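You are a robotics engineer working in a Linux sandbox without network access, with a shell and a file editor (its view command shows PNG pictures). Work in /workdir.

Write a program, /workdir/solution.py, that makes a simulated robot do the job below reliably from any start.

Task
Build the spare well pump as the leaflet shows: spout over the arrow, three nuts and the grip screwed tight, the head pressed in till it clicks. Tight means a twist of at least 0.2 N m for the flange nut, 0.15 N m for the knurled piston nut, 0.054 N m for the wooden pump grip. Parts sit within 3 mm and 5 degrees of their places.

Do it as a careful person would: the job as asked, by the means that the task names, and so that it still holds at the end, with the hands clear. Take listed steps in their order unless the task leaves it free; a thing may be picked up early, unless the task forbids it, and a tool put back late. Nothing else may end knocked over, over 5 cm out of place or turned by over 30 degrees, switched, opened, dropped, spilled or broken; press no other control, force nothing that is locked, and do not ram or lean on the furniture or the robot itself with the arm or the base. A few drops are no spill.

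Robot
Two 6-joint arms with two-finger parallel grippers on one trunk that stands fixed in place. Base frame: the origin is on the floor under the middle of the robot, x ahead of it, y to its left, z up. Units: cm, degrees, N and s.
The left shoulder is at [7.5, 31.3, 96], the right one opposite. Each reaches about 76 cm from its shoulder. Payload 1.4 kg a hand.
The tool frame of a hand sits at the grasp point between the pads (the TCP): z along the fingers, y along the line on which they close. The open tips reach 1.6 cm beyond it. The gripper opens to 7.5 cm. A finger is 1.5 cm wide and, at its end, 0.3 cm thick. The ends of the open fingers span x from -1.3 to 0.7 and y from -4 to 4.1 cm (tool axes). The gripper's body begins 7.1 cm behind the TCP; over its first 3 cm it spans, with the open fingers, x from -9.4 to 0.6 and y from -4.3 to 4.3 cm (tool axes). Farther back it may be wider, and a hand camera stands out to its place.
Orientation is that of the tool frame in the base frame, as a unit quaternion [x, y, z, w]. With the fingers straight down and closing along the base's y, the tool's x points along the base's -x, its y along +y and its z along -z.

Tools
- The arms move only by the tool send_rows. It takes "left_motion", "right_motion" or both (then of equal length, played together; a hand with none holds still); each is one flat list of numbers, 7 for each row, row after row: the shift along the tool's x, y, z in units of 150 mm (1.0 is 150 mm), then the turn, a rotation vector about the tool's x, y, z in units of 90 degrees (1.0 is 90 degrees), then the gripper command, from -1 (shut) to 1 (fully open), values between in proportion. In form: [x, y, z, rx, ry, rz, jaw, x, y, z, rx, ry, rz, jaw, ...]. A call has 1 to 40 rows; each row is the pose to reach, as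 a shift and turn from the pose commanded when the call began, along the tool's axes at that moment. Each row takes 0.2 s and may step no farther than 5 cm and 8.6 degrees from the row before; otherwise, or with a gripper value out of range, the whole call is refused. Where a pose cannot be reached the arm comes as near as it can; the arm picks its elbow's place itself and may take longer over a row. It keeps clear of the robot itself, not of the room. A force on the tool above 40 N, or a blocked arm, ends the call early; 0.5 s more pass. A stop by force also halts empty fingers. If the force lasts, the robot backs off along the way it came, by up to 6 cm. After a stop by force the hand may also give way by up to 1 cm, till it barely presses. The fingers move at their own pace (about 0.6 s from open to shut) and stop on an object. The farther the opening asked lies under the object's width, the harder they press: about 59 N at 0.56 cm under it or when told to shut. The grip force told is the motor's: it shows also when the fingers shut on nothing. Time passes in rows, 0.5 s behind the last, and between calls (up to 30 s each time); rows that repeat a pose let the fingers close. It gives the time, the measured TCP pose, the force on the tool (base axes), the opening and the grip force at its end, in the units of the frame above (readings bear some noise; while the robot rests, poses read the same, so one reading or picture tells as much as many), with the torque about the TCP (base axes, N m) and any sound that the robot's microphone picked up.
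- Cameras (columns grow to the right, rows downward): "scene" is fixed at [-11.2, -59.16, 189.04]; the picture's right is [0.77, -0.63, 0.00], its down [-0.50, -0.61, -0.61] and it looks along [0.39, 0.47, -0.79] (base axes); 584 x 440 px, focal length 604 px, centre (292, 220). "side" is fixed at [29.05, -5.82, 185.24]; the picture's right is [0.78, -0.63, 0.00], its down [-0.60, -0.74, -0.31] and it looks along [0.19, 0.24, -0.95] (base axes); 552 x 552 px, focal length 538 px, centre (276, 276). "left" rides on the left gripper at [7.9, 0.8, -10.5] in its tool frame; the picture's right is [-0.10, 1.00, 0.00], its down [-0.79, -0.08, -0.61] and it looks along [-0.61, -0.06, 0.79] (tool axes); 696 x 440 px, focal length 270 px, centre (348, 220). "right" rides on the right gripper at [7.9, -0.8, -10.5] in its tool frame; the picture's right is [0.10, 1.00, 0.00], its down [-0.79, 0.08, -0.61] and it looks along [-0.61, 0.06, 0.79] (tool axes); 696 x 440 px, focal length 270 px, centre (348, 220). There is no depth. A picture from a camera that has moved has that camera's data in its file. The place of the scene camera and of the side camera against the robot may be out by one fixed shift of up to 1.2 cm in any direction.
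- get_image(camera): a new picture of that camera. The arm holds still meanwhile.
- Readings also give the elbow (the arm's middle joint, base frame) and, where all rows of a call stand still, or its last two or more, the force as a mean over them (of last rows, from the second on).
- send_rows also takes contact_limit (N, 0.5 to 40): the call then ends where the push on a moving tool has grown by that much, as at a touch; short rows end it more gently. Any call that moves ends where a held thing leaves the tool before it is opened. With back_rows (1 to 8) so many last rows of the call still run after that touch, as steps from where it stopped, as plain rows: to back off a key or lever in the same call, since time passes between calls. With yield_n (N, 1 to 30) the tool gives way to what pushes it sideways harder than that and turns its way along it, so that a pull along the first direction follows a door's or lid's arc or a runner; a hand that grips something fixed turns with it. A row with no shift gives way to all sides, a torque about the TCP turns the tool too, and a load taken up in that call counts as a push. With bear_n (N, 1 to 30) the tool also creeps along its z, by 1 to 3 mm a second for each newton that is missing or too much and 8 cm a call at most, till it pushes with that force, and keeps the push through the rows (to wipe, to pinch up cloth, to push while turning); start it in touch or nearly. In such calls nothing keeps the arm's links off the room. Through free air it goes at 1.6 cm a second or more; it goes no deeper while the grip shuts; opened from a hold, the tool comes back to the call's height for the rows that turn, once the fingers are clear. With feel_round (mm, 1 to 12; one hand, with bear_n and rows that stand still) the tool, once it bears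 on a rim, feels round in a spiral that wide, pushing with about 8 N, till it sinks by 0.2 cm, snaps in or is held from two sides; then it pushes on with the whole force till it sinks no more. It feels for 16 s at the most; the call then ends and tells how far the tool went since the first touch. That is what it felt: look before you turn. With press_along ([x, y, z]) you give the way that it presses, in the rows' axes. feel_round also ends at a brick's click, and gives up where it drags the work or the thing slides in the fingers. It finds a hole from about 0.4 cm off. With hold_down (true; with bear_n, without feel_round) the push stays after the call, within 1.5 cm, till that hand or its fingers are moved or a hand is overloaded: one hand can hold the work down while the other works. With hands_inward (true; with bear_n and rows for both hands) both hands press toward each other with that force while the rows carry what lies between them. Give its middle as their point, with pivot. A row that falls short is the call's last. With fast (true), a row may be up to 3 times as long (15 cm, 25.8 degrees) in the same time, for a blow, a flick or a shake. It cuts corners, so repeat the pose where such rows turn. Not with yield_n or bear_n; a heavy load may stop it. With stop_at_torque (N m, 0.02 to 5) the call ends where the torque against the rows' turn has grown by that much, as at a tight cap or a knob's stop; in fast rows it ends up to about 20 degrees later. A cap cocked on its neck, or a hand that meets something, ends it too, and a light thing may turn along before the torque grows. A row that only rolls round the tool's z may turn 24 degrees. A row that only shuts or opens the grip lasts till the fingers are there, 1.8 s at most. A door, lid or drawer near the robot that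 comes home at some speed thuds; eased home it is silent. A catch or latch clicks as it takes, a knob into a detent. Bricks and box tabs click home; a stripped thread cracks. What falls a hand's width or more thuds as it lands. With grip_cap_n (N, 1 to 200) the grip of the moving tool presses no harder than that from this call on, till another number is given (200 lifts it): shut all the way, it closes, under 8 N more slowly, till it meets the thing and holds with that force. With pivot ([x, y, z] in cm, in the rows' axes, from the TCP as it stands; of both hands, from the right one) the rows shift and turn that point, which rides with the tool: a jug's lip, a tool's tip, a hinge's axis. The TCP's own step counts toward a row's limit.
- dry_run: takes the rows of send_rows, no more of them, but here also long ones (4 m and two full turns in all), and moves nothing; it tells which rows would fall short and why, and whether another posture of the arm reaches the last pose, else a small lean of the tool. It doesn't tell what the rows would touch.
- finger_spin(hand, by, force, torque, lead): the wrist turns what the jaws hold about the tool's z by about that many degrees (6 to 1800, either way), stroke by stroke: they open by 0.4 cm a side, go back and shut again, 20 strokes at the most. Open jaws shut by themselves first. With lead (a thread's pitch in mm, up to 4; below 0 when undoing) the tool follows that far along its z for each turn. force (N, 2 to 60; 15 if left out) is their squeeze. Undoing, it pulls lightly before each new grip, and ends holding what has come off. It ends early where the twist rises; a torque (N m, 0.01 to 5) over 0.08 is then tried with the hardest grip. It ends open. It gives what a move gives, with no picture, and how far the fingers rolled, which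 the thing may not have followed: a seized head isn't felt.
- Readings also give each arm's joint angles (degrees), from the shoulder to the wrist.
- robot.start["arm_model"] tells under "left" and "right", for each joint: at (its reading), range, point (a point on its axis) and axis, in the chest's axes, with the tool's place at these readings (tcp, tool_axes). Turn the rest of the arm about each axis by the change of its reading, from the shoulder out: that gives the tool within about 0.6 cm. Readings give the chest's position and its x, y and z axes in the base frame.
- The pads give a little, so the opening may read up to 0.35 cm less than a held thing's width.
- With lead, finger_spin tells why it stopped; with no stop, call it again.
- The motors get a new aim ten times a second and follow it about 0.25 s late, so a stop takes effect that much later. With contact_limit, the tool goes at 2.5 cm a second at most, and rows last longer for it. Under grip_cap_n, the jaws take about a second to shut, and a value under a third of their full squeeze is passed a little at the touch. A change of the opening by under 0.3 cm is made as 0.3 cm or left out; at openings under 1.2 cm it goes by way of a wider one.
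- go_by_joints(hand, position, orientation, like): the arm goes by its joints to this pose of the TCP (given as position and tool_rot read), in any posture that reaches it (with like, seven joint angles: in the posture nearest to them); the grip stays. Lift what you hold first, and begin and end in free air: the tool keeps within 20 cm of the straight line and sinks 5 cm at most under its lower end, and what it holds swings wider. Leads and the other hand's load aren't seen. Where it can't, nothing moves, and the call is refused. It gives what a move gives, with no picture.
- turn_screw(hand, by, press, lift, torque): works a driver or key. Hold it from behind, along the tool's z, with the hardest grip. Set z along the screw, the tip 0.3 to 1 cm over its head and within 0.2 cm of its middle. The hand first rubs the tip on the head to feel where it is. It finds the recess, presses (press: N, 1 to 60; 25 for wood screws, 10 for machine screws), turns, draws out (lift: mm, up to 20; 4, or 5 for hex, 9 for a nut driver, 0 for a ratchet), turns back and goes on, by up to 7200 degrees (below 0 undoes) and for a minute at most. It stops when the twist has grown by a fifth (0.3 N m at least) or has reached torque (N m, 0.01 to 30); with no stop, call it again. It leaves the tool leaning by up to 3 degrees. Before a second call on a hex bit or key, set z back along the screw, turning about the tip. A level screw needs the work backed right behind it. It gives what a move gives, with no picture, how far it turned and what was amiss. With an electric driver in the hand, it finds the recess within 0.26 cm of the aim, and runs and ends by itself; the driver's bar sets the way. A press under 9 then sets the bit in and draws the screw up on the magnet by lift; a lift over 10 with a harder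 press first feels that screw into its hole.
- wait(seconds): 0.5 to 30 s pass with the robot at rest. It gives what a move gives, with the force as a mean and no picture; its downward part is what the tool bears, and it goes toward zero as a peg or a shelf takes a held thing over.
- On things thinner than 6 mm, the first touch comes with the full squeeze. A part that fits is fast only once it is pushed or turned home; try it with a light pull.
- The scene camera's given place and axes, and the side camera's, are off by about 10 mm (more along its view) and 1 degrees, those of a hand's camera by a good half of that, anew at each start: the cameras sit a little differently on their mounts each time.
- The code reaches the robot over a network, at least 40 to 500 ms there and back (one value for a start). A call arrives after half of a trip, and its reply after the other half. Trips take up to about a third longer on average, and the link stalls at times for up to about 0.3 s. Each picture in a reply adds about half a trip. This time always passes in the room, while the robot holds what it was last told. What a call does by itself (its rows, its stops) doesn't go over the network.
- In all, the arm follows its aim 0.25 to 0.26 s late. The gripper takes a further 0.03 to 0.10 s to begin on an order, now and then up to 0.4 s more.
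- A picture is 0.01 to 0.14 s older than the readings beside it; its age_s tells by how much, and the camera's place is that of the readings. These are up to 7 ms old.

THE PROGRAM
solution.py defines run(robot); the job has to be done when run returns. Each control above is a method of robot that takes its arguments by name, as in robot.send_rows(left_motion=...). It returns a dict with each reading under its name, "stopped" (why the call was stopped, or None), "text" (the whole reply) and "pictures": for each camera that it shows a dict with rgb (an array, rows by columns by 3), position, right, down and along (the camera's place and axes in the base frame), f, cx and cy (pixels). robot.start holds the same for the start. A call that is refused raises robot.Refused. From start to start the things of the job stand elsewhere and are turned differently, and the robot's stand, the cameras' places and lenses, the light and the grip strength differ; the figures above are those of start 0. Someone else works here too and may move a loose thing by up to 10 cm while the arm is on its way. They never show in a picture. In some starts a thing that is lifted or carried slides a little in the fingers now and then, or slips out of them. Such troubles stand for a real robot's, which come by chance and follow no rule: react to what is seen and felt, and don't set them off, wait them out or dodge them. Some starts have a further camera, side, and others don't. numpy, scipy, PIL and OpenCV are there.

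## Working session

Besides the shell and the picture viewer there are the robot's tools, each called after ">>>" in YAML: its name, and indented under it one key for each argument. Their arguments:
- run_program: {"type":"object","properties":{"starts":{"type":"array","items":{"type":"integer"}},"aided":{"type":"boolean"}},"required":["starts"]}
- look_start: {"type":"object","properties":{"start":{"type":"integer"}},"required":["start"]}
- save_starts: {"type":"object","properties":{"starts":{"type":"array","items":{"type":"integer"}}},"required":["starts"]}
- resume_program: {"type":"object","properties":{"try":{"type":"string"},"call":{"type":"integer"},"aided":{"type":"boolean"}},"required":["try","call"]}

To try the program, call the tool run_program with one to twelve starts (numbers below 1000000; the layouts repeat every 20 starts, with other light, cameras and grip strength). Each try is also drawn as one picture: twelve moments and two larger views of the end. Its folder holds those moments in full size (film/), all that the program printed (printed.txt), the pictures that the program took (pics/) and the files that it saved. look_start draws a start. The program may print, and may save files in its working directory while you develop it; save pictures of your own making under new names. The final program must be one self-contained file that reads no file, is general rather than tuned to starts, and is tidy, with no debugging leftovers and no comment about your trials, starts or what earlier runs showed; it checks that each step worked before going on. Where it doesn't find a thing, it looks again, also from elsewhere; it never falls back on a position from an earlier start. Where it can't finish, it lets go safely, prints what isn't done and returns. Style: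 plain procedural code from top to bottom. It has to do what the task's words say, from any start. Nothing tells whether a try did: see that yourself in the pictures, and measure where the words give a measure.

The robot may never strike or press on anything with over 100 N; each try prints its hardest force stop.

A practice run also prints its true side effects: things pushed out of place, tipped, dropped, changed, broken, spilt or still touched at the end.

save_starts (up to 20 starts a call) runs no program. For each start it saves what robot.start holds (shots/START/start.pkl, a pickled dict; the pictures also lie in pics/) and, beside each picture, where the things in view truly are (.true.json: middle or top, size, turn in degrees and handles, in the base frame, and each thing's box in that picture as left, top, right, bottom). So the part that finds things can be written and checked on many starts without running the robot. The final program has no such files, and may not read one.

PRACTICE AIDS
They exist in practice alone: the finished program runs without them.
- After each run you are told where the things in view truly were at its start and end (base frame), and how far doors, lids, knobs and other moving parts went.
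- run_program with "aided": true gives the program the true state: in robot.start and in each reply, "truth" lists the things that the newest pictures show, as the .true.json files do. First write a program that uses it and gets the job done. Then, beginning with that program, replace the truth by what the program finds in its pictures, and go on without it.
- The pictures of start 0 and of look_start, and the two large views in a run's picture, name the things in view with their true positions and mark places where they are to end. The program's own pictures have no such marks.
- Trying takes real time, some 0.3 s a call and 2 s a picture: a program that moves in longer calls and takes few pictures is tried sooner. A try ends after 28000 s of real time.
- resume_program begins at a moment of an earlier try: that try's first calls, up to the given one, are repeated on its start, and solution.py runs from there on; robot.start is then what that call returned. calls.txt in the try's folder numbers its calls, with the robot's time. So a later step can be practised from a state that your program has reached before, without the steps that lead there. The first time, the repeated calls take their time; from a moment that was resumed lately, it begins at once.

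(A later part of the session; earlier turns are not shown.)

```bash
cd /workdir; d=$(ls -d runs/062_start133*); ls $d; grep -n "^#82[3-7] " $d/printed.txt | cut -c1-700; sed -n 820,828p $d/calls.txt | cut -c1-400; cat dev/hook.py; cat dev/x11.py; cat dev/x7.py
```

```text
calls.txt
ck_s0.pkl
ck_s1.pkl
ck_s10.pkl
ck_s11.pkl
ck_s2.pkl
ck_s3.pkl
ck_s4.pkl
ck_s5.pkl
ck_s6.pkl
ck_s7.pkl
ck_s8.pkl
ck_s9.pkl
ck_survey1.pkl
ck_survey2.pkl
ck_survey3.pkl
film
film.png
log.txt
o0023.jpg
o0025.jpg
o0052.jpg
o0054.jpg
o0059.jpg
o0062.jpg
o0067.jpg
o0071.jpg
o0073.jpg
o0077.jpg
o0079.jpg
o0084.jpg
o0088.jpg
o0090.jpg
o0094.jpg
o0097.jpg
o0102.jpg
o0106.jpg
o0108.jpg
o0118.jpg
o0120.jpg
o0131.jpg
o0133.jpg
o0144.jpg
o0146.jpg
o0150.jpg
o0155.jpg
o0156.jpg
o0158.jpg
o0159.jpg
o0162.jpg
o0163.jpg
o0165.jpg
o0166.jpg
o0170.jpg
o0171.jpg
o0175.jpg
o0177.jpg
o0182.jpg
o0186.jpg
o0187.jpg
o0191.jpg
o0192.jpg
o0196.jpg
o0197.jpg
o0199.jpg
o0200.jpg
o0204.jpg
o0205.jpg
o0210.jpg
o0212.jpg
o0216.jpg
o0221.jpg
o0222.jpg
o0226.jpg
o0227.jpg
o0229.jpg
o0230.jpg
o0234.jpg
o0235.jpg
o0241.jpg
o0243.jpg
o0247.jpg
o0251.jpg
o0252.jpg
o0255.jpg
o0256.jpg
o0259.jpg
o0260.jpg
o0262.jpg
o0263.jpg
o0270.jpg
o0272.jpg
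o0276.jpg
o0280.jpg
o0281.jpg
o0286.jpg
o0287.jpg
o0289.jpg
o0290.jpg
o0297.jpg
o0301.jpg
o0305.jpg
o0306.jpg
o0308.jpg
o0309.jpg
o0311.jpg
o0312.jpg
o0314.jpg
o0315.jpg
o0317.jpg
o0318.jpg
o0320.jpg
o0321.jpg
o0323.jpg
o0324.jpg
o0326.jpg
o0327.jpg
o0329.jpg
o0330.jpg
o0332.jpg
o0333.jpg
o0335.jpg
o0346.jpg
o0355.jpg
o0365.jpg
o0377.jpg
o0388.jpg
o0399.jpg
o0408.jpg
o0417.jpg
o0421.jpg
o0423.jpg
o0425.jpg
o0429.jpg
o0433.jpg
o0434.jpg
o0441.jpg
o0442.jpg
o0444.jpg
o0445.jpg
o0447.jpg
o0448.jpg
o0450.jpg
o0451.jpg
o0454.jpg
o0455.jpg
o0458.jpg
o0460.jpg
o0465.jpg
o0469.jpg
o0470.jpg
o0474.jpg
o0475.jpg
o0477.jpg
o0478.jpg
o0480.jpg
o0481.jpg
o0485.jpg
o0486.jpg
o0490.jpg
o0492.jpg
o0497.jpg
o0501.jpg
o0502.jpg
o0506.jpg
o0507.jpg
o0516.jpg
o0517.jpg
o0521.jpg
o0522.jpg
o0524.jpg
o0525.jpg
o0527.jpg
o0528.jpg
o0532.jpg
o0533.jpg
o0536.jpg
o0538.jpg
o0544.jpg
o0545.jpg
o0548.jpg
o0553.jpg
o0555.jpg
o0557.jpg
o0559.jpg
o0561.jpg
o0563.jpg
o0565.jpg
o0567.jpg
o0569.jpg
o0571.jpg
o0573.jpg
o0575.jpg
o0579.jpg
o0580.jpg
o0582.jpg
o0584.jpg
o0589.jpg
o0590.jpg
o0592.jpg
o0606.jpg
o0617.jpg
o0628.jpg
o0631.jpg
o0633.jpg
o0638.jpg
o0639.jpg
o0649.jpg
o0650.jpg
o0652.jpg
o0653.jpg
o0655.jpg
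o0656.jpg
o0658.jpg
o0659.jpg
o0662.jpg
o0663.jpg
o0666.jpg
o0668.jpg
o0672.jpg
o0676.jpg
o0677.jpg
o0686.jpg
o0687.jpg
o0691.jpg
o0692.jpg
o0694.jpg
o0695.jpg
o0698.jpg
o0699.jpg
o0701.jpg
o0702.jpg
o0710.jpg
o0711.jpg
o0715.jpg
o0717.jpg
o0723.jpg
o0749.jpg
o0751.jpg
o0753.jpg
o0755.jpg
o0759.jpg
o0761.jpg
o0767.jpg
o0769.jpg
o0772.jpg
o0774.jpg
o0781.jpg
o0785.jpg
o0786.jpg
o0792.jpg
o0793.jpg
o0795.jpg
o0796.jpg
o0800.jpg
o0801.jpg
o0804.jpg
o0806.jpg
o0812.jpg
o0813.jpg
o0815.jpg
o0828.jpg
o0830.jpg
pics
printed.txt
s0004.pkl
s0006.pkl
s0008.pkl
s0010.pkl
s0013.pkl
s0015.pkl
s0017.pkl
s0019.pkl
s0023.pkl
s0025.pkl
s0033.pkl
s0035.pkl
s0037.pkl
s0039.pkl
s0042.pkl
s0044.pkl
s0046.pkl
s0048.pkl
s0052.pkl
s0054.pkl
s0059.pkl
s0062.pkl
s0067.pkl
s0071.pkl
s0073.pkl
s0077.pkl
s0079.pkl
s0084.pkl
s0088.pkl
s0090.pkl
s0094.pkl
s0097.pkl
s0102.pkl
s0106.pkl
s0108.pkl
s0116.pkl
s0118.pkl
s0120.pkl
s0128.pkl
s0131.pkl
s0133.pkl
s0141.pkl
s0144.pkl
s0146.pkl
s0150.pkl
s0155.pkl
s0156.pkl
s0158.pkl
s0159.pkl
s0162.pkl
s0163.pkl
s0165.pkl
s0166.pkl
s0170.pkl
s0171.pkl
s0175.pkl
s0177.pkl
s0182.pkl
s0186.pkl
s0187.pkl
s0191.pkl
s0192.pkl
s0196.pkl
s0197.pkl
s0199.pkl
s0200.pkl
s0204.pkl
s0205.pkl
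s0210.pkl
s0212.pkl
s0216.pkl
s0221.pkl
s0222.pkl
s0226.pkl
s0227.pkl
s0229.pkl
s0230.pkl
s0234.pkl
s0235.pkl
s0241.pkl
s0243.pkl
s0247.pkl
s0251.pkl
s0252.pkl
s0255.pkl
s0256.pkl
s0259.pkl
s0260.pkl
s0262.pkl
s0263.pkl
s0266.pkl
s0267.pkl
s0270.pkl
s0272.pkl
s0276.pkl
s0280.pkl
s0281.pkl
s0286.pkl
s0287.pkl
s0289.pkl
s0290.pkl
s0293.pkl
s0294.pkl
s0297.pkl
s0301.pkl
s0305.pkl
s0306.pkl
s0308.pkl
s0309.pkl
s0311.pkl
s0312.pkl
s0314.pkl
s0315.pkl
s0317.pkl
s0318.pkl
s0320.pkl
s0321.pkl
s0323.pkl
s0324.pkl
s0326.pkl
s0327.pkl
s0329.pkl
s0330.pkl
s0332.pkl
s0333.pkl
s0335.pkl
s0346.pkl
s0355.pkl
s0365.pkl
s0377.pkl
s0388.pkl
s0399.pkl
s0408.pkl
s0417.pkl
s0421.pkl
s0423.pkl
s0425.pkl
s0429.pkl
s0433.pkl
s0434.pkl
s0441.pkl
s0442.pkl
s0444.pkl
s0445.pkl
s0447.pkl
s0448.pkl
s0450.pkl
s0451.pkl
s0454.pkl
s0455.pkl
s0458.pkl
s0460.pkl
s0465.pkl
s0469.pkl
s0470.pkl
s0474.pkl
s0475.pkl
s0477.pkl
s0478.pkl
s0480.pkl
s0481.pkl
s0485.pkl
s0486.pkl
s0490.pkl
s0492.pkl
s0497.pkl
s0501.pkl
s0502.pkl
s0506.pkl
s0507.pkl
s0516.pkl
s0517.pkl
s0521.pkl
s0522.pkl
s0524.pkl
s0525.pkl
s0527.pkl
s0528.pkl
s0532.pkl
s0533.pkl
s0536.pkl
s0538.pkl
s0544.pkl
s0545.pkl
s0546.pkl
s0548.pkl
s0553.pkl
s0555.pkl
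s0557.pkl
s0559.pkl
s0561.pkl
s0563.pkl
s0565.pkl
s0567.pkl
s0569.pkl
s0571.pkl
s0573.pkl
s0575.pkl
s0579.pkl
s0580.pkl
s0582.pkl
s0584.pkl
s0589.pkl
s0590.pkl
s0592.pkl
s0606.pkl
s0617.pkl
s0628.pkl
s0631.pkl
s0633.pkl
s0638.pkl
s0639.pkl
s0649.pkl
s0650.pkl
s0652.pkl
s0653.pkl
s0655.pkl
s0656.pkl
s0658.pkl
s0659.pkl
s0662.pkl
s0663.pkl
s0666.pkl
s0668.pkl
s0672.pkl
s0676.pkl
s0677.pkl
s0686.pkl
s0687.pkl
s0691.pkl
s0692.pkl
s0694.pkl
s0695.pkl
s0698.pkl
s0699.pkl
s0701.pkl
s0702.pkl
s0710.pkl
s0711.pkl
s0715.pkl
s0717.pkl
s0723.pkl
s0731.pkl
s0733.pkl
s0735.pkl
s0737.pkl
s0740.pkl
s0742.pkl
s0744.pkl
s0746.pkl
s0749.pkl
s0751.pkl
s0753.pkl
s0755.pkl
s0759.pkl
s0761.pkl
s0767.pkl
s0769.pkl
s0772.pkl
s0774.pkl
s0781.pkl
s0785.pkl
s0786.pkl
s0792.pkl
s0793.pkl
s0795.pkl
s0796.pkl
s0800.pkl
s0801.pkl
s0804.pkl
s0806.pkl
s0812.pkl
s0813.pkl
s0815.pkl
s0828.pkl
s0830.pkl
solution.py
820 1312.8 s send_rows
821 1321.7 s send_rows
822 1330.9 s send_rows
823 1340.2 s send_rows
824 1349.3 s send_rows
825 1351.8 s send_rows
826 1353.4 s send_rows
827 1354.5 s send_rows
828 1354.7 s get_image


# ================= dev hooks
import pickle, os, time, json
np.set_printoptions(precision=2, suppress=True, linewidth=200)
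DEV = SimpleNamespace(calls=0, log=None, truth=None, n=0, save=True, t0=time.time(), cap=4800, fails=99)
TN={'pump foot':'foot','rubber gasket':'gasket','brass poppet':'poppet','pump barrel':'barrel','pump piston':'piston','leather seal':'seal','flange nut':'nut','knurled piston nut':'knurl','pump head':'head','wooden pump grip':'grip','pump board':'board'}
def L(*a):
    if DEV.log is None: DEV.log = open('log.txt', 'w')
    print(*a, file=DEV.log, flush=True)
def P(*a):
    print(*a); L(*a)
def extra(r):
    return [l for l in r['text'].split('\n') if l.strip() and not l.startswith(('t:', 'left_', 'right_', 'chest', 'left joints allow', 'right joints allow', 'stops so far', 'stopped in'))]
def hp(T):
    return f'({T[0,3]:.2f} {T[1,3]:.2f} {T[2,3]:.2f} h{heading_of(T):.1f} p{between(T[:3,2],-Z):.1f} r{np.degrees(np.arcsin(T[2,1])):.1f})'
class Rob:
    def __init__(s, r): s.r = r; s.start = r.start; s.Refused = r.Refused
    def __getattr__(s, n):
        f = getattr(s.r, n)
        def g(**k):
            DEV.calls += 1
            if time.time() - DEV.t0 > DEV.cap: P('dev: real-time cap'); raise Stop()
            r = f(**k); DEV.last = r
            if 'truth' in r and r['truth']: DEV.truth = r['truth']
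            if n == 'get_image': DEV.pic = r['pictures'][k['camera']]
            return r
        return g
_send = send
def send(legs, **o):
    try: d = _send(legs, **o)
    except Trouble as e:
        r = world.reply; L(f"#{DEV.calls} SLIP", e, r['stopped'], extra(r), *[f"{h[0]} {hp(where(h))} g{r[h+'_finger_gap']}/{r[h+'_grip_force']}" for h in legs]); raise
    r = world.reply
    for h, rows in legs.items():
        e = world.read[h] @ inverse(rows[-1][0])
        L(f"#{DEV.calls} t{r['t']:.0f} {h[0]} n{len(rows)} {hp(where(h))} lag{world.read[h][:3,3]-rows[-1][0][:3,3]} {step_of(e)[3:].round(1)} F{r[h+'_force']} T{r[h+'_wrist_torque']} g{r[h+'_finger_gap']}/{r[h+'_grip_force']}", o or '', r['stopped'] or '', extra(r) or '')
    return d
def draw(view, k=2):
    im = cv2.resize((view.rgb[:,:,::-1]**0.8*255).astype(np.uint8), None, fx=k, fy=k, interpolation=cv2.INTER_CUBIC)
    bodies = scene_bodies({})
    for (body,T),(idx,o) in zip(bodies, visible_edges(view,bodies,bodies)):
        if body is CARRIAGE or not len(idx): continue
        for u in trace(view,body,T,idx).pixels: cv2.circle(im,tuple(((u+0.5)*k-0.5).round().astype(int)),1,(0,255,0),-1)
    return im[::-1,::-1].copy()
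def rep(r): return ' '.join(f'{n[:4]}:{v.size:.0f}/{v.met*100:.0f}'+(f'/t{v.tint*100:.0f}!' if poor(v) else '') for n,v in r.items() if v.size>60 or n in HANDS)
def pp(T): return f'({T[0,3]:.2f} {T[1,3]:.2f} {T[2,3]:.2f} tilt{between(T[:3,2],Z):.1f}@{bearing(T[:3,2]):.0f} yaw{bearing(T[:3,0]):.1f})'
_look = look
def look(hand):
    before = where(hand); bh = {n: where(n) for h in HANDS for n in carried(h)[:1] if n in SEATS}
    v = _look(hand)
    L(f'#{DEV.calls} look {hand[0]} dT{step_of(inverse(before)@where(hand))}', rep(v.report), '|', *[f'{n} d{where(n)[:3,3]-T[:3,3]} off{where(n)[:3,3]-entry(n)} tilt{between(where(n)[:3,2],Z):.1f}' for n,T in bh.items()])
    if DEV.save: cv2.imwrite(f'o{DEV.calls:04d}.jpg', draw(v))
    return v
def truth(*names):
    for t in DEV.truth or ():
        if TN.get(t['name']) in names or not names: P('   truth', {k: v for k, v in t.items() if k not in ('box', 'size')})
def checkpoint(tag):
    d = dict(vars(world)); d.pop('robot'); d['calls'] = DEV.calls
    pickle.dump(d, open(f'ck_{tag}.pkl', 'wb')); P(f"== {tag} call {DEV.calls} t {world.reply['t']:.0f} real {time.time()-DEV.t0:.0f}")
def restore(robot, path):
    d = pickle.load(open('/workdir/runs/' + path, 'rb')); DEV.calls = d.pop('calls'); vars(world).update(d); world.robot = Rob(robot); note(robot.start); world.grasp = getattr(world, 'grasp', {})
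def snap(cam):
    world.robot.get_image(camera=cam)
_picture = picture
def picture(hand):
    d = dict(vars(world)); d.pop('robot'); d['reply'] = {k: v for k, v in d['reply'].items() if k != 'pictures'}
    d.pop('views', None); d.pop('done', None)
    state = pickle.dumps(d)
    v = _picture(hand)
    if DEV.save:
        pic = dict(DEV.pic); pic['rgb'] = cv2.imencode('.png', np.asarray(pic['rgb']), [cv2.IMWRITE_PNG_COMPRESSION, 1])[1]
        pickle.dump((hand, state, pic), open(f's{DEV.calls:04d}.pkl', 'wb'))
    return v
def rel(n, b='foot'): P(n, 'on', b, pp(inverse(where(b)) @ where(n)))

def _logged(name, fmt):
    f = globals()[name]
    def g(*a, **k):
        L(f'>> {name}', fmt(*a)); return f(*a, **k)
    globals()[name] = g
_logged('reach', lambda h, k, hold: f'{h} {k} {hp(where(GRASPS[k].part) @ hold)}')
_logged('drag', lambda k, w, h, hold: f'{k} {w} {h} foot {pp(where("foot"))} guess {pp(dragged(where("foot"), k, w)[-1])}')
_logged('find_foot', lambda h, g, s: f'guess {pp(g)}')
_logged('begin_strokes', lambda h, j: f'{h} {j.key} {j.first} {j.last} p{between(j.hold[:3,2],-Z):.0f}')
_logged('set_down', lambda h, *a: f'{h} {world.grasp[h].part}')
_logged('park', lambda h, *a: h)
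_logged('watch', lambda h, *a: h)
_logged('examine', lambda n: n)
_logged('enter', lambda h, n, *a: f'{h} {n}')
_logged('sinks', lambda h, n, hd, d: f'{h} {n} {d}')
_hs = hard_stroke
def hard_stroke(h, j, e):
    v = _hs(h, j, e); L(f'>> felt {h} {j.key} {v:.2f}'); return v
_tg = twist_grip
def twist_grip(h, o):
    v = _tg(h, o); L(f'>> felt {h} grip {v:.2f}'); return v
_nd = nudged
def nudged(v, n, s):
    r = _nd(v, n, s)
    if r: L('>> nudged', r)
    return r
_logged('free_hands', lambda: '')
_logged('search', lambda n, v: n)
_logged('expect', lambda n, *v: n + ' ' + ' '.join(f'{x.report[n].size:.0f}/{x.report[n].met:.2f}/{x.report[n].tint:.2f}' for x in v if n in x.report))
_logged('lay', lambda n, T: f'{n} {pp(T)}')
_logged('seat', lambda n, d, *a: f'{n} {d:.2f}')
_survey = survey
def survey(views):
    _survey(views)
    for n in PARTS:
        if n in world.frames: L('   ', n, pp(where(n)), world.frames[n].parent, world.misses[n] or '')
    checkpoint(f'survey{world.surveys}')
def _step(i, step):
    f = step.action
    def g():
        L(f'>>>> {step.label}')
        try: f()
        except Exception as e:
            import traceback; L('!!!!', repr(e), [x.name for x in traceback.extract_tb(e.__traceback__) if x.name != 'g'])
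            if isinstance(e, Trouble) and world.failures[step.label] + 1 >= DEV.fails: P('dev: stop after', repr(e)); raise Stop()
            raise
        if step.part in SEATS: L('   ', step.part, f'depth {depth_of(step.part):.2f}', pp(inverse(where('foot')) @ where(step.part)))
        checkpoint(f's{i}', i)
        if i == DEV.stop: raise Stop()
    step.action = g
class Stop(Exception): pass
DEV.stop = 99
for _i, _s in enumerate(STEPS): _step(_i, _s)
def checkpoint(tag, i=None):
    d = dict(vars(world)); d.pop('robot'); d['calls'] = DEV.calls
    d['reply'] = {k: v for k, v in d['reply'].items() if k != 'pictures'}
    d['done'] = [STEPS.index(s) for s in world.done] + ([i] if i is not None else [])
    d['grasp'] = {h: [k for k in GRASPS if GRASPS[k] is g][0] for h, g in world.grasp.items()}
    pickle.dump(d, open(f'ck_{tag}.pkl', 'wb')); L(f"== {tag} call {DEV.calls} t {world.reply['t']:.0f} real {time.time()-DEV.t0:.0f}")
def restore(robot, path):
    d = pickle.load(open('/workdir/runs/' + path, 'rb')); DEV.calls = d.pop('calls'); vars(world).update(d); world.robot = Rob(robot); note(robot.start)
    world.racks = getattr(world, 'racks', None) or {n: T for n, (b, T) in zip(('gasket', 'grip'), world.fixtures)}; world.track = getattr(world, 'track', [])
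    world.done = [STEPS[i] for i in world.done]; world.grasp = {h: GRASPS[k] for h, k in world.grasp.items()}
_run = run
def full(robot, stop=99, resume=None):
    global begin
    DEV.stop = stop
    if resume:
        begin = lambda r: restore(robot, resume)
    try: _run(Rob(robot))
    except Stop: pass
    print(f"t {world.reply['t']:.0f} calls {DEV.calls} real {time.time()-DEV.t0:.0f}")
def tip(name, tilt):
    hand = world.frames[name].parent
    grasp = world.grasp[hand]; H = inverse(world.frames[name].T)
    spots = [s for s in spare_spots(name) if inside_board(s) > 7 and all(norm(s - d) > 11 for d in DEV.drops)]
    for height in (3.5, 5, 7, 10, 13):
        for spot in spots[:25]:
            poses = np.array([shift(*spot) @ shift(z=height) @ turn(Z, a) @ turn(unit(np.cross(Z, apply(turn(Z, b), X))), tilt) @ shift(*-grasp.point) @ H
                              for a in range(0, 360, 20) for b in range(0, 360, 30)])
            free = clearance(hand, poses, grasp.opening, obstacles([name]), other=where(OTHER[hand]))
            free = np.where(np.abs(poses[:, 2, 1]) < 0.8, free, -1)
            for k in np.argsort(-free)[:2]:
                if free[k] > 0.8 and gets_to(hand, poses[k], None):
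                    release(hand); set_jaws(hand, grasp.opening, 3, grip_cap_n=200); DEV.drops.append(spot)
                    world.misses[name] = MISSES; P('dropped', name, tilt, height, spot.round(1), DEV.calls)
                    go(hand, shift(z=5) @ where(hand)); return True
    P('no drop', name); return False
_pick = pick
def pick(hand, key, hold):
    _pick(hand, key, hold)
    if key == 'grip' and not DEV.drops and len(world.done) == len(STEPS) - 1 and not world.failures['screw the grip on']:
        if tip('grip', 60): raise Trouble('dev: dropped the grip')
def run(robot):
    DEV.fails=5; DEV.drops=[]; DEV.cap=5100; full(robot)
def run(robot):
    DEV.fails=4; full(robot)
```

```bash
cd /workdir; cat dev/mont.py; ls runs/062_start133*/pics | tail -30; cat lg2.sh; cat mk.sh
```

```text
import sys,glob,cv2,numpy as np
# mont.py RUN ids... [-c x0 y0 x1 y1] [-s scale] [-n cols]
a=sys.argv[1:]; crop=None; sc=0.5; cols=2
if '-c' in a: i=a.index('-c'); crop=list(map(int,a[i+1:i+5])); del a[i:i+5]
if '-s' in a: i=a.index('-s'); sc=float(a[i+1]); del a[i:i+2]
if '-n' in a: i=a.index('-n'); cols=int(a[i+1]); del a[i:i+2]
d=(glob.glob('/workdir/runs/'+a[0]) or sorted(glob.glob('/workdir/runs/'+a[0]+'*')))[-1]; t=[]
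for k in a[1:]:
    if k[0]=='f': im=cv2.imread(sorted(glob.glob(d+'/film/*'))[int(k[1:])]); im=cv2.resize(im,(int(1392*sc),int(1392*sc*im.shape[0]/im.shape[1])))
    else:
        if k[0]=='p':
            calls=[int(l.split()[0]) for l in open(d+'/calls.txt') if 'get_image' in l]
            fs=[f for f in sorted(glob.glob(d+'/pics/*.png'),key=lambda f:int(f.split('/')[-1].split('_')[0])) if '/000_' not in f]
            f=fs[calls.index(int(k[1:]))-len(calls)]; im=cv2.imread(f)
            if 'left' in f or 'right' in f: im=im[::-1,::-1]
            im=cv2.resize((255*(im/255)**0.8).astype(np.uint8),None,fx=2,fy=2,interpolation=cv2.INTER_CUBIC)
        else: im=cv2.imread(d+'/o%04d.jpg'%int(k))
        if crop: im=im[crop[1]:crop[3],crop[0]:crop[2]]
        im=cv2.resize(im,None,fx=sc,fy=sc,interpolation=cv2.INTER_AREA if sc<1 else cv2.INTER_CUBIC)
    t.append(cv2.putText(im.copy(),k,(5,20),0,0.6,(0,0,255),2))
H=max(i.shape[0] for i in t); W=max(i.shape[1] for i in t)
t=[cv2.copyMakeBorder(i,0,H-i.shape[0],0,W-i.shape[1],0) for i in t]; cols=min(cols,len(t))
while len(t)%cols: t.append(t[0]*0)
cv2.imwrite('/workdir/v/a.png',np.vstack([np.hstack(t[i:i+cols]) for i in range(0,len(t),cols)]))
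845_left.json
845_left.png
846_right.json
846_right.png
852_left.json
852_left.png
853_right.json
853_right.png
855_left.json
855_left.png
856_right.json
856_right.png
860_left.json
860_left.png
861_right.json
861_right.png
864_left.json
864_left.png
866_left.json
866_left.png
873_right.json
873_right.png
874_left.json
874_left.png
876_right.json
876_right.png
890_right.json
890_right.png
892_right.json
892_right.png
#!/bin/bash
# lg2.sh run from to
awk -v a=$2 -v b=$3 '/^#/{n=substr($1,2)+0} n>=a&&n<=b' runs/$1/log.txt | grep -v "^    [a-z]* (\|^>> watch\|^>> park" | sed 's/  */ /g' | sed -E 's/ lag\[[^]]*\] \[[^]]*\]//; s/ dT\[[^]]*\]//; s/ (boar|gask|nut1|nut2|popp|foot|barr|seal|knur):[^ ]*//g; s/\{.grip_cap_n.: 200\}//' | cut -c1-${W:-170}
#!/bin/bash
cd /workdir; cat src/[a-z]*.py dev/hook.py dev/$1.py > solution.py; python -m py_compile solution.py
```

```bash
cd /workdir; grep -n "^#82[4-7] " runs/062_start133/log.txt | cut -c1-600; python dev/mont.py 062_start133 812 815 828 830 -s 0.6
```

```text
1148:#824 t1349 r n36 (49.91 3.25 92.56 h5.2 p92.0 r-0.0) lag[ 0.   -0.02 -0.16] [-0.  -0.   0.3] F[-2.5, -1.5, 1.8] T[0.0, 0.02, 0.04] g2.14/0.0 {'fast': True}  
1149:#825 t1352 r n36 (51.46 1.69 92.58 h81.5 p91.8 r-0.0) lag[ 1.61 -1.75 -0.34] [-4.4 -2.7 76.4] F[-0.6, -2.2, -0.5] T[-0.04, -0.03, -0.04] g0.0/37.6 {'fast': True} stopped in row 6 (right hand): the held thing left the tool; the commanded pose is now the measured one 
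1150:#826 t1353 r n2 (51.23 1.82 92.54 h82.5 p91.8 r0.1) lag[-0.22  0.13 -0.05] [-0.1  0.2  1. ] F[-1.3, -1.4, 0.4] T[-0.01, 0.01, 0.06] g2.21/0.0   
1151:#827 t1354 r n2 (50.75 -0.96 92.56 h82.6 p91.9 r0.3) lag[-0.08  0.2  -0.19] [0.2 0.1 0.1] F[2.3, 0.8, -1.0] T[0.0, -0.02, -0.04] g2.21/0.0   
```

View /workdir/v/a.png

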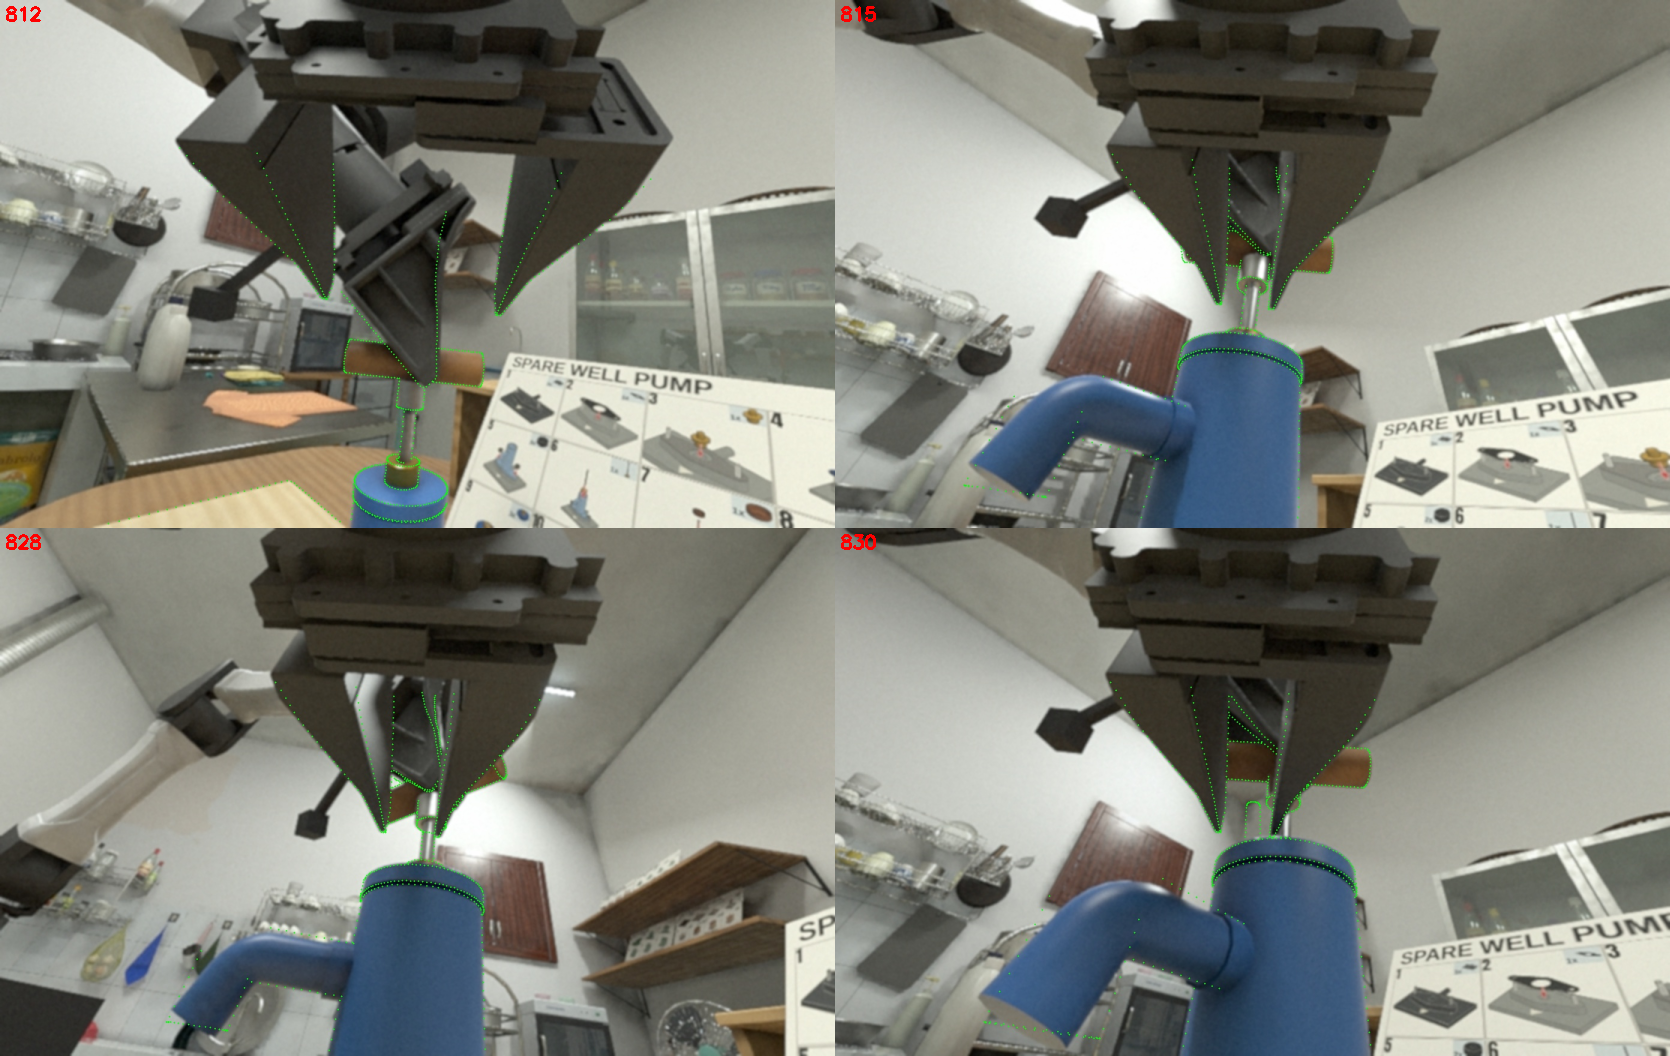

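```bash
cd /workdir; cat dev/t_shot.py | head -40; cat dev/off.py | head -30; grep -n "^#828\|^#830\|^#815" runs/062_start133/log.txt | cut -c1-500; cat src/e_vision.py
```

```text
exec(open('/workdir/dev/off.py').read())
def reshot(run,n):
    d=(glob.glob(f'/workdir/runs/{run}') or sorted(glob.glob(f'/workdir/runs/{run}*')))[-1]
    hand,st,pic=shot(f'{d}/s{int(n):04d}.pkl'); vars(world).update(st)
    world.grasp={h:(GRASPS[g] if isinstance(g,str) else g) for h,g in getattr(world,'grasp',{}).items()}
    SHAPES['gasket']=gasket_shape(next((world.gap[h]/6.16 for h,g in world.grasp.items() if g.part=='gasket'),1))
    v=new_view(hand,pic); paint(v); return v
def nextshot(run,n):
    hand,st,pic=shot(f'/workdir/runs/{run}/s{int(n):04d}.pkl')
    for h in HANDS: note_pose(h,st['read'][h])
    world.gap=st['gap']; v=new_view(hand,pic); paint(v); return v
def shots(run,a,b): return [n for n in sorted(int(f[-8:-4]) for f in glob.glob(f'/workdir/runs/{run}/s0*.pkl')) if a<=n<=b]
if __name__=='__main__':
  ims=[]
  for n in sys.argv[2:]:
    v=reshot(sys.argv[1],n); t0=time.time(); r=digest(v); print(n,f'{time.time()-t0:.1f}s',rep(r))
    for h,g in world.grasp.items(): print('   ',h,g.part,'tilt',round(between(where(g.part)[:3,2],Z),1),apply(world.frames[g.part].T,g.point)-g.pads)
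    ims.append(draw(v)[100:700,400:1000])
  cv2.imwrite('/workdir/v/a.png',np.hstack(ims))
import pickle,glob,sys,os,time
def load(*parts):
    return '\n'.join(open(f).read() for p in parts for f in sorted(glob.glob(f'/workdir/src/{p}*.py')))
exec(compile(load('[a-z]'),'sol','exec'))
np.set_printoptions(precision=2, suppress=True, linewidth=180)
TN={'pump foot':'foot','rubber gasket':'gasket','brass poppet':'poppet','pump barrel':'barrel','pump piston':'piston','leather seal':'seal','flange nut':'nut','knurled piston nut':'knurl','pump head':'head','wooden pump grip':'grip','pump board':'board'}
MID={'foot':(-0.7,0,3.2),'gasket':(0,0,.15),'poppet':(0,0,1.62),'barrel':(2.65,0,6.22),'piston':(0,0,8.25),'seal':(0,0,.7),'nut':(0,0,.8),'knurl':(0,0,1.3),'head':(0,0,1.38),'grip':(0,0,1.94),'board':(0,0,0)}
def truth_poses(L):
    out={}
    for t in L:
        n=TN[t['name']]; T=shift(*t['centre'])@turn(Z,t['yaw']-90)@shift(*-np.array(MID[n]))
        if n=='nut':
            n='nut1' if 'nut1' not in out or norm(out['nut1'][0][:3,3]-T[:3,3])<0.5 else 'nut2'
        out[n]=(T,t.get('tilt',0))
    if 'head' in out and 'gasket' in out and 'board' not in out:
        G=out['gasket'][0]; B=G@shift(-10,29,-0.8); out['board']=(B,0)
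    if 'board' in out and out['board'][0][0,0]<0: out['board']=(out['board'][0]@turn(Z,180),0)
    return out
def draw(view,names=None,k=2,gamma=1):
    im=cv2.resize((view.rgb[:,:,::-1]**gamma*255).astype(np.uint8),None,fx=k,fy=k,interpolation=cv2.INTER_CUBIC)
    bodies=scene_bodies({})
    for (body,T),(idx,o) in zip(bodies,visible_edges(view,bodies,bodies)):
        if body is CARRIAGE or not len(idx): continue
        for u in trace(view,body,T,idx).pixels: cv2.circle(im,tuple(((u+0.5)*k-0.5).round().astype(int)),0 if k<3 else 1,(0,255,0),-1)
    return im[::-1,::-1].copy()
def rep(r): return ' '.join(f'{n}:{v.size:.0f}/{v.met:.2f}/{v.tint:.2f}' for n,v in r.items())
def shot(f):
    hand,state,pic=pickle.load(open(f,'rb')); pic['rgb']=cv2.imdecode(pic['rgb'],1); return hand,pickle.loads(state),pic
def ck(path):
    d=pickle.load(open('/workdir/runs/'+path,'rb')); d.pop('calls'); vars(world).update(d)
1138:#815 look r dT[ 0.08  0.13 -0.01 -0.25  0.14  0.16] barr:689/69 head:299/98 grip:204/74 righ:108/64 | grip d[-0. -0. -0.] off[-0.05  0.06 -1.06] tilt0.4
1152:#828 look r dT[ 0.15  0.02 -0.11  0.06  0.11  0.13] barr:628/75 head:291/97 grip:183/80 righ:104/82 | grip d[-0.01  0.   -0.01] off[-0.16 -2.52 -1.08] tilt2.5
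1155:#830 look r dT[-0.04 -0.   -0.03  0.05 -0.12 -0.09] barr:878/68 head:322/100 grip:237/92 righ:108/84 | grip d[-0.    0.01 -0.03] off[-0.15 -2.48 -1.12] tilt2.3

# ---------------------------------------------------------------- fitting shapes to pictures

NUDGE = (0.2, 0.2, 0.2, 1.5, 1.5, 1.5)


def new_view(hand, picture):
    rgb = cv2.GaussianBlur(np.asarray(picture['rgb'], np.float32) / 255, (0, 0), 0.6)
    return SimpleNamespace(hand=hand, rgb=rgb, tone=np.sqrt(rgb), f=picture['f'], T=where(hand + ' lens'),
                           centre=np.array([picture['cx'], picture['cy']]) - 0.5, colours=None,
                           read=dict(world.read), gap=dict(world.gap), hands=both_hands({}), tool=where(hand))


def project(view, points):
    seen = (np.asarray(points, float) - view.T[:3, 3]) @ view.T[:3, :3]
    return seen[..., :2] / np.maximum(seen[..., 2:], 0.5) * view.f + view.centre, seen[..., 2]


def in_picture(view, points):
    pixels, depth = project(view, points)
    return (depth > 2) & (pixels > 3).all(-1) & (pixels < 2 * view.centre - 3).all(-1)


def sample(image, pixels):
    columns = np.rint(pixels[..., 0]).astype(int).clip(0, image.shape[1] - 1)
    return np.rint(pixels[..., 1]).astype(int).clip(0, image.shape[0] - 1), columns


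def trace(view, body, T, index):
    """Edge points of a shape in the picture, with their outward normals."""
    points = apply(T, body.at[index])
    pixels, depth = project(view, points)
    along = project(view, points + body.along[index] @ T[:3, :3].T)[0] - pixels
    normals = unit(np.c_[-along[:, 1], along[:, 0]])
    outward = project(view, points + 0.01 * (body.face1 + body.face2)[index] @ T[:3, :3].T)[0] - pixels
    normals *= np.where((normals * outward).sum(1) < 0, -1, 1)[:, None]
    slope = np.c_[normals, -(normals * (pixels - view.centre)).sum(1) / view.f] @ view.T[:3, :3].T
    slope *= (view.f / depth)[:, None]
    return SimpleNamespace(points=points, pixels=pixels, depth=depth, normals=normals, length=norm(along),
                           rows=np.c_[slope, np.cross(points, slope)], colour=body.colour[index])


def facing_edges(view, body, T):
    """The edge points that face the camera, and which of them lie on a solid's outline."""
    toward = apply(inverse(T), view.T[:3, 3]) - body.at
    first, second = (toward * body.face1).sum(1) > 0, (toward * body.face2).sum(1) > 0
    index = np.nonzero((first != second) | (first & body.sharp))[0]
    index = index[in_picture(view, apply(T, body.at[index]))]
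    return index, (first != second)[index]


def visible_edges(view, targets, bodies):
    """For each (shape, pose) target, its edge points that nothing hides or crowds, and which of them stand out."""
    found = [facing_edges(view, body, T) for body, T in targets]
    edges = [trace(view, body, T, index) for (body, T), (index, _) in zip(targets, found)]
    points = np.vstack([e.points for e in edges])
    aside = np.vstack([unit(e.rows[:, :3]) * (1.5 * e.depth / view.f)[:, None] for e in edges])
    eye = view.T[:3, 3]
    blocked = hidden(eye, points, bodies)
    for side in (1, -1):
        free = np.nonzero(~blocked)[0]
        blocked[free] = hidden(eye, points[free] + side * aside[free] + 0.8 * unit(eye - points[free]), bodies)
    beyond = eye + 4 * (points + 1.4 * aside - eye)
    merged = hidden(eye, beyond, bodies, np.concatenate([e.colour for e in edges]))
    cuts = np.cumsum([len(index) for index, _ in found])[:-1]
    return [(index[~b], (outline & ~m)[~b])
            for (index, outline), b, m in zip(found, np.split(blocked, cuts), np.split(merged, cuts))]


def find_edges(view, edge, outline, spread):
    """How far outward the likeliest edge lies from each point, in pixels, and how clear it is."""
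    reach = int(2.2 * spread + 5)
    steps = np.arange(-reach, reach + 1.0)
    line = edge.pixels[:, None] + steps[:, None] * edge.normals[:, None]
    aside = 1.2 * edge.normals[:, None, ::-1] * (-1, 1)
    tones = sum(cv2.remap(view.tone, (line + k * aside).astype(np.float32), None, cv2.INTER_LINEAR,
                          borderMode=cv2.BORDER_REPLICATE) for k in (-1, 0, 1)) / 3
    rise = norm(tones[:, 2:] - tones[:, :-2])
    before, here, after = rise[:, 1:-3], rise[:, 2:-2], rise[:, 3:-1]
    clear = (here / 0.08).clip(0, 1) ** 2 * ((here >= after) & (here > before))
    if view.colours is not None:
        rows, columns = sample(view.tone, line)
        own = view.colours[rows, columns, edge.colour[:, None]]
        beyond = np.where(edge.colour[:, None] == WOOD, view.colours[rows, columns, TABLE], 1 - own)
        fits = np.maximum(own[:, :-6], own[:, 1:-5]) * np.maximum(beyond[:, 6:], beyond[:, 5:-1])
        fits[edge.colour == GREY] = 0.7
        floor = 0.3 if spread < 2.5 else 0.03
        clear = clear * np.where((outline & (edge.colour != STEEL))[:, None], floor + (1 - floor) * fits, floor)
    best = (np.sqrt(here * clear) * np.exp(-0.5 * (steps[3:-3] / (1.5 * spread)) ** 2)).argmax(1)
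    i = np.arange(len(best))
    a, b, c = before[i, best], here[i, best], after[i, best]
    return steps[3:-3][best] + (0.5 * (a - c) / np.minimum(a - 2 * b + c, -1e-6)).clip(-0.5, 0.5), clear[i, best]


def scene_bodies(known, change=np.zeros(UNKNOWNS)):
    bodies = [(SHAPES[name], locate(name, change, known)[0]) for name in world.frames if name in SHAPES]
    return bodies + both_hands(known, change)


def both_hands(known, change=np.zeros(UNKNOWNS)):
    return [body for hand in HANDS for body in hand_bodies(locate(hand, change, known)[0], world.gap[hand])]


def fit(view, names):
    """Fits the named things and the camera's own fingers to a picture, without changing the filter yet."""
    targets = [(name, SHAPES[name], np.eye(4)) for name in names]
    targets += [(view.hand, FINGERS[side], shift(y=side * world.gap[view.hand] / 2)) for side in (1, -1)]
    change, spreads, traces = np.zeros(UNKNOWNS), {}, {}
    for attempt in range(30):
        known = {}
        view.T, lens_rows = locate(view.hand + ' lens', change, known)
        placed = [(body, locate(name, change, known)[0] @ offset) for name, body, offset in targets]
        if attempt % 3 == 0:
            visible = visible_edges(view, placed, scene_bodies(known, change))
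        information, pull = np.zeros((UNKNOWNS, UNKNOWNS)), np.zeros(UNKNOWNS)
        for i, ((name, _, _), (body, T), (index, outline)) in enumerate(zip(targets, placed, visible)):
            if name in HANDS:
                index = index[outline & (body.at[index, 2] > -4.6)]
                outline = np.ones(len(index), bool)
            if len(index) < 8:
                continue
            edge, J = trace(view, body, T, index), known[name][1] - lens_rows
            if i not in spreads:
                spreads[i] = min(40, 1.5 * np.sqrt(np.mean((edge.rows @ J @ world.doubt @ J.T * edge.rows).sum(1))) + 1.5)
            misses, clear = find_edges(view, edge, outline, spreads[i])
            share = np.minimum(edge.length / 6, 1)
            weights = clear * share * min(1, 40 / share.sum()) / (1 + (misses / (0.8 * spreads[i])) ** 2) ** 2
            weights /= 0.3 ** 2 + (0.015 * view.f / edge.depth) ** 2 + (0.15 * (spreads[i] - 1)) ** 2
            sums = np.c_[edge.rows, outline].T @ (np.c_[edge.rows, outline, misses] * weights[:, None])
            # An outline may show a little too wide or too narrow, which must not be taken for nearness.
            sums -= np.outer(sums[:, 6], sums[6]) / (sums[6, 6] + (0.3 + 0.02 * view.f / edge.depth.mean()) ** -2)
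            information += J.T @ sums[:6, :6] @ J
            pull += J.T @ sums[:6, 7]
            traces[name] = edge, outline, misses, clear
        change = np.linalg.solve(np.eye(UNKNOWNS) + world.doubt @ information, world.doubt @ (pull + information @ change))
        if attempt >= 4 and attempt % 3 == 1 and max(spreads.values(), default=1) <= 1:
            break
        spreads = {i: max(1, 0.72 * spread) for i, spread in spreads.items()}
    return change, information, {name: judge(view, *traces[name]) for name in traces}


def judge(view, edge, outline, misses, clear):
    """How many pixels of a thing's edges should show, the share of them that is met, and of the right colour.

    The edges of the shiny rod often fade against what is behind it; where nothing else shows, the verdict is vague.
    """
    met = (np.abs(misses) < 1 + 0.04 * view.f / edge.depth) & (clear > 0.1)
    own = np.ones(len(met))
    if view.colours is not None:
        own = view.colours[sample(view.tone, edge.pixels - 2 * edge.normals) + (edge.colour,)]
    faint = ~met & (~outline & (own > 0.3) | (edge.colour == GREY))
    lengths, painted = edge.length * (1 - 0.85 * faint), outline & (edge.colour != STEEL) & (edge.colour != GREY)
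    tint = np.average(own[painted], weights=edge.length[painted]) if painted.any() else 1.0
    return SimpleNamespace(size=lengths.sum(), met=np.average(met, weights=lengths), tint=tint,
                           vague=lengths[edge.colour == GREY].sum() > max(lengths.sum() - 25, 0))


def poor(verdict):
    return verdict.size > 20 and verdict.met + min(verdict.tint, 0.45) < 0.95


def agreement(report):
    """The share of the things' edges that is met."""
    verdicts = [verdict for name, verdict in report.items() if name not in HANDS and not verdict.vague]
    return (20 + sum(v.met * min(v.size, 300) for v in verdicts)) / (20 + sum(min(v.size, 300) for v in verdicts))


def find_in_fingers(view, grasp, verdict):
    """Tries other ways in which a held part may have slid or swung between the pads, and keeps a clearly better one."""
    frame, doubt, down = world.frames[grasp.part], world.doubt.copy(), -where(view.hand)[2, :3] * (1, 0, 1)
    start, best = frame.T, (1.15 * verdict.size * (verdict.met - 0.3), frame.T, doubt)
    slacken(view.hand, 2)
    for slide, swing in product((0, 0.5, 1.1, -0.4), (0, -14, 14, -28, 28)):
        frame.T = shift(*slide * down) @ turn(Y, swing, grasp.pads) @ start
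        change, _, report = fit(view, [grasp.part])
        verdict = report.get(grasp.part)
        if verdict and verdict.met > 0.8 and verdict.size * (verdict.met - 0.3) > best[0]:
            best = verdict.size * (verdict.met - 0.3), frame.T @ pose(change[SLOTS[grasp.part]]), world.doubt
    frame.T, world.doubt = best[1:]


def rod_lines(view, change):
    """Straight lines beside the fitted rod, as offsets at two points on it, and how well two edges flank each."""
    known = {}
    T, eye = locate('piston', change, known)[0], view.T[:3, 3]
    points = apply(T, np.outer(np.arange(4.5, ROD_TOP - 0.3, 0.1), Z))
    across = unit(np.cross(T[:3, 2], points[0] - eye))
    bodies = [(body, P) for body, P in scene_bodies(known, change) if body is not SHAPES['piston']]
    for side in (-0.7, 0, 0.7):
        points = points[in_picture(view, points + side * across)]
        points = points[~hidden(eye, points + side * across, bodies)]
    if len(points) < 20 or norm(points - eye).mean() > 32:
        return None
    pixel = 0.39 / round(0.39 * view.f / project(view, points)[1].mean())
    steps, half = np.arange(-int(1.7 / pixel), int(1.7 / pixel) + 1), round(0.39 / pixel)
    pixels = project(view, points[:, None] + pixel * steps[:, None] * across)[0].astype(np.float32)
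    tones = cv2.blur(cv2.remap(view.tone, pixels, None, cv2.INTER_LINEAR, borderMode=cv2.BORDER_REPLICATE), (1, 5))
    rise = norm(tones[:, 2:] - tones[:, :-2])
    rise = (rise - 0.5 * np.minimum(np.roll(rise, 2, 1), np.roll(rise, -2, 1))).clip(0.005, 0.16)
    rise = np.maximum(rise, np.roll(rise, 1, 1))
    pairs = np.sqrt(rise * np.roll(rise, 1 - 2 * half, 1))
    most, share = int(1.2 / pixel), norm(points - points[0]) / norm(points[-1] - points[0])
    lines = np.array([(a, b) for a, b in product(range(-most, most + 1), repeat=2)
                      if abs(a - b) * pixel < 0.02 + 0.09 * norm(points[-1] - points[0])])
    columns = np.rint(lines[:, :1] + share * (lines[:, 1:] - lines[:, :1])).astype(int) + steps[-1] - half
    return points[[0, -1]], across, lines * pixel, pairs[np.arange(len(points)), columns].mean(1)


def find_rod(view, change):
    """Moves the piston to where both edges of its rod show, if the fit has caught a gleam or one edge alone."""
    found = 'piston' in world.frames and world.frames['piston'].parent not in HANDS and rod_lines(view, change)
    if not found:
        return False
    ends, across, lines, scores = found
    scores *= 1 - 0.35 * np.abs(lines).mean(1)
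    best = scores.argmax()
    if scores[best] < 1.08 * scores[np.abs(lines).max(1) < 0.16].max() + 0.003:
        return False
    rows = np.array([across @ point_rows('piston', end, view.hand + ' lens') for end in ends])
    loosen('piston', (0.3, 0.3, 0, 1.5, 1.5, 0))
    learn(rows, lines[best] + rows @ change, (0.05, 0.05))
    return True


def nudged(view, names, suspects):
    """Those of the suspects that fit the picture well once they are allowed to have moved a little."""
    doubt = world.doubt.copy()
    for name in suspects:
        loosen(name, NUDGE)
    report = fit(view, names)[2] if suspects else {}
    world.doubt = doubt
    return [name for name in suspects if name in report and report[name].met > 0.8 and not poor(report[name])]


def digest(view):
    """Corrects the filter by a picture, leaving out what isn't where it should be; tells how each thing fits."""
    names = [name for name in world.frames if name in SHAPES and name not in world.covered]
    change, information, report = fit(view, names)
    grasp = world.grasp.get(view.hand)
    if grasp and grasp.part in report and report[grasp.part].met < 0.8 and not report[grasp.part].vague:
        find_in_fingers(view, grasp, report[grasp.part])
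        change, information, report = fit(view, names)
    if find_rod(view, change):
        change, information, report = fit(view, names)
    if agreement(report) < 0.8:
        doubt = world.doubt.copy()
        play = np.arange(6, 12) + SLOTS[view.hand].start
        world.doubt[play, play] += (3 * PLAY) ** 2
        things_may_slide(4)
        wider = fit(view, names)
        if agreement(wider[2]) > agreement(report) + 0.08:
            change, information, report = wider
        else:
            world.doubt = doubt
    misfits = {name: report[name] for name in names if name in report and poor(report[name])}
    if misfits:
        for name in nudged(view, names, [name for name in misfits if name in PARTS]):
            loosen(name, NUDGE)
            del misfits[name]
        change, information, report = fit(view, [name for name in names if name not in misfits])
    commit(change, information)
    view.T, view.hands = where(view.hand + ' lens'), both_hands({})
    return {**report, **misfits}


def digest_again(views, method=None):
    """Goes through earlier pictures once more, for things that have been found in them since."""
    now, reports = (dict(world.read), world.gap), []
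    for view in views:
        for hand in HANDS:
            note_pose(hand, view.read[hand])
        world.gap = view.gap
        reports.append((method or digest)(view))
    for hand in HANDS:
        note_pose(hand, now[0][hand])
    world.gap = now[1]
    return reports
```

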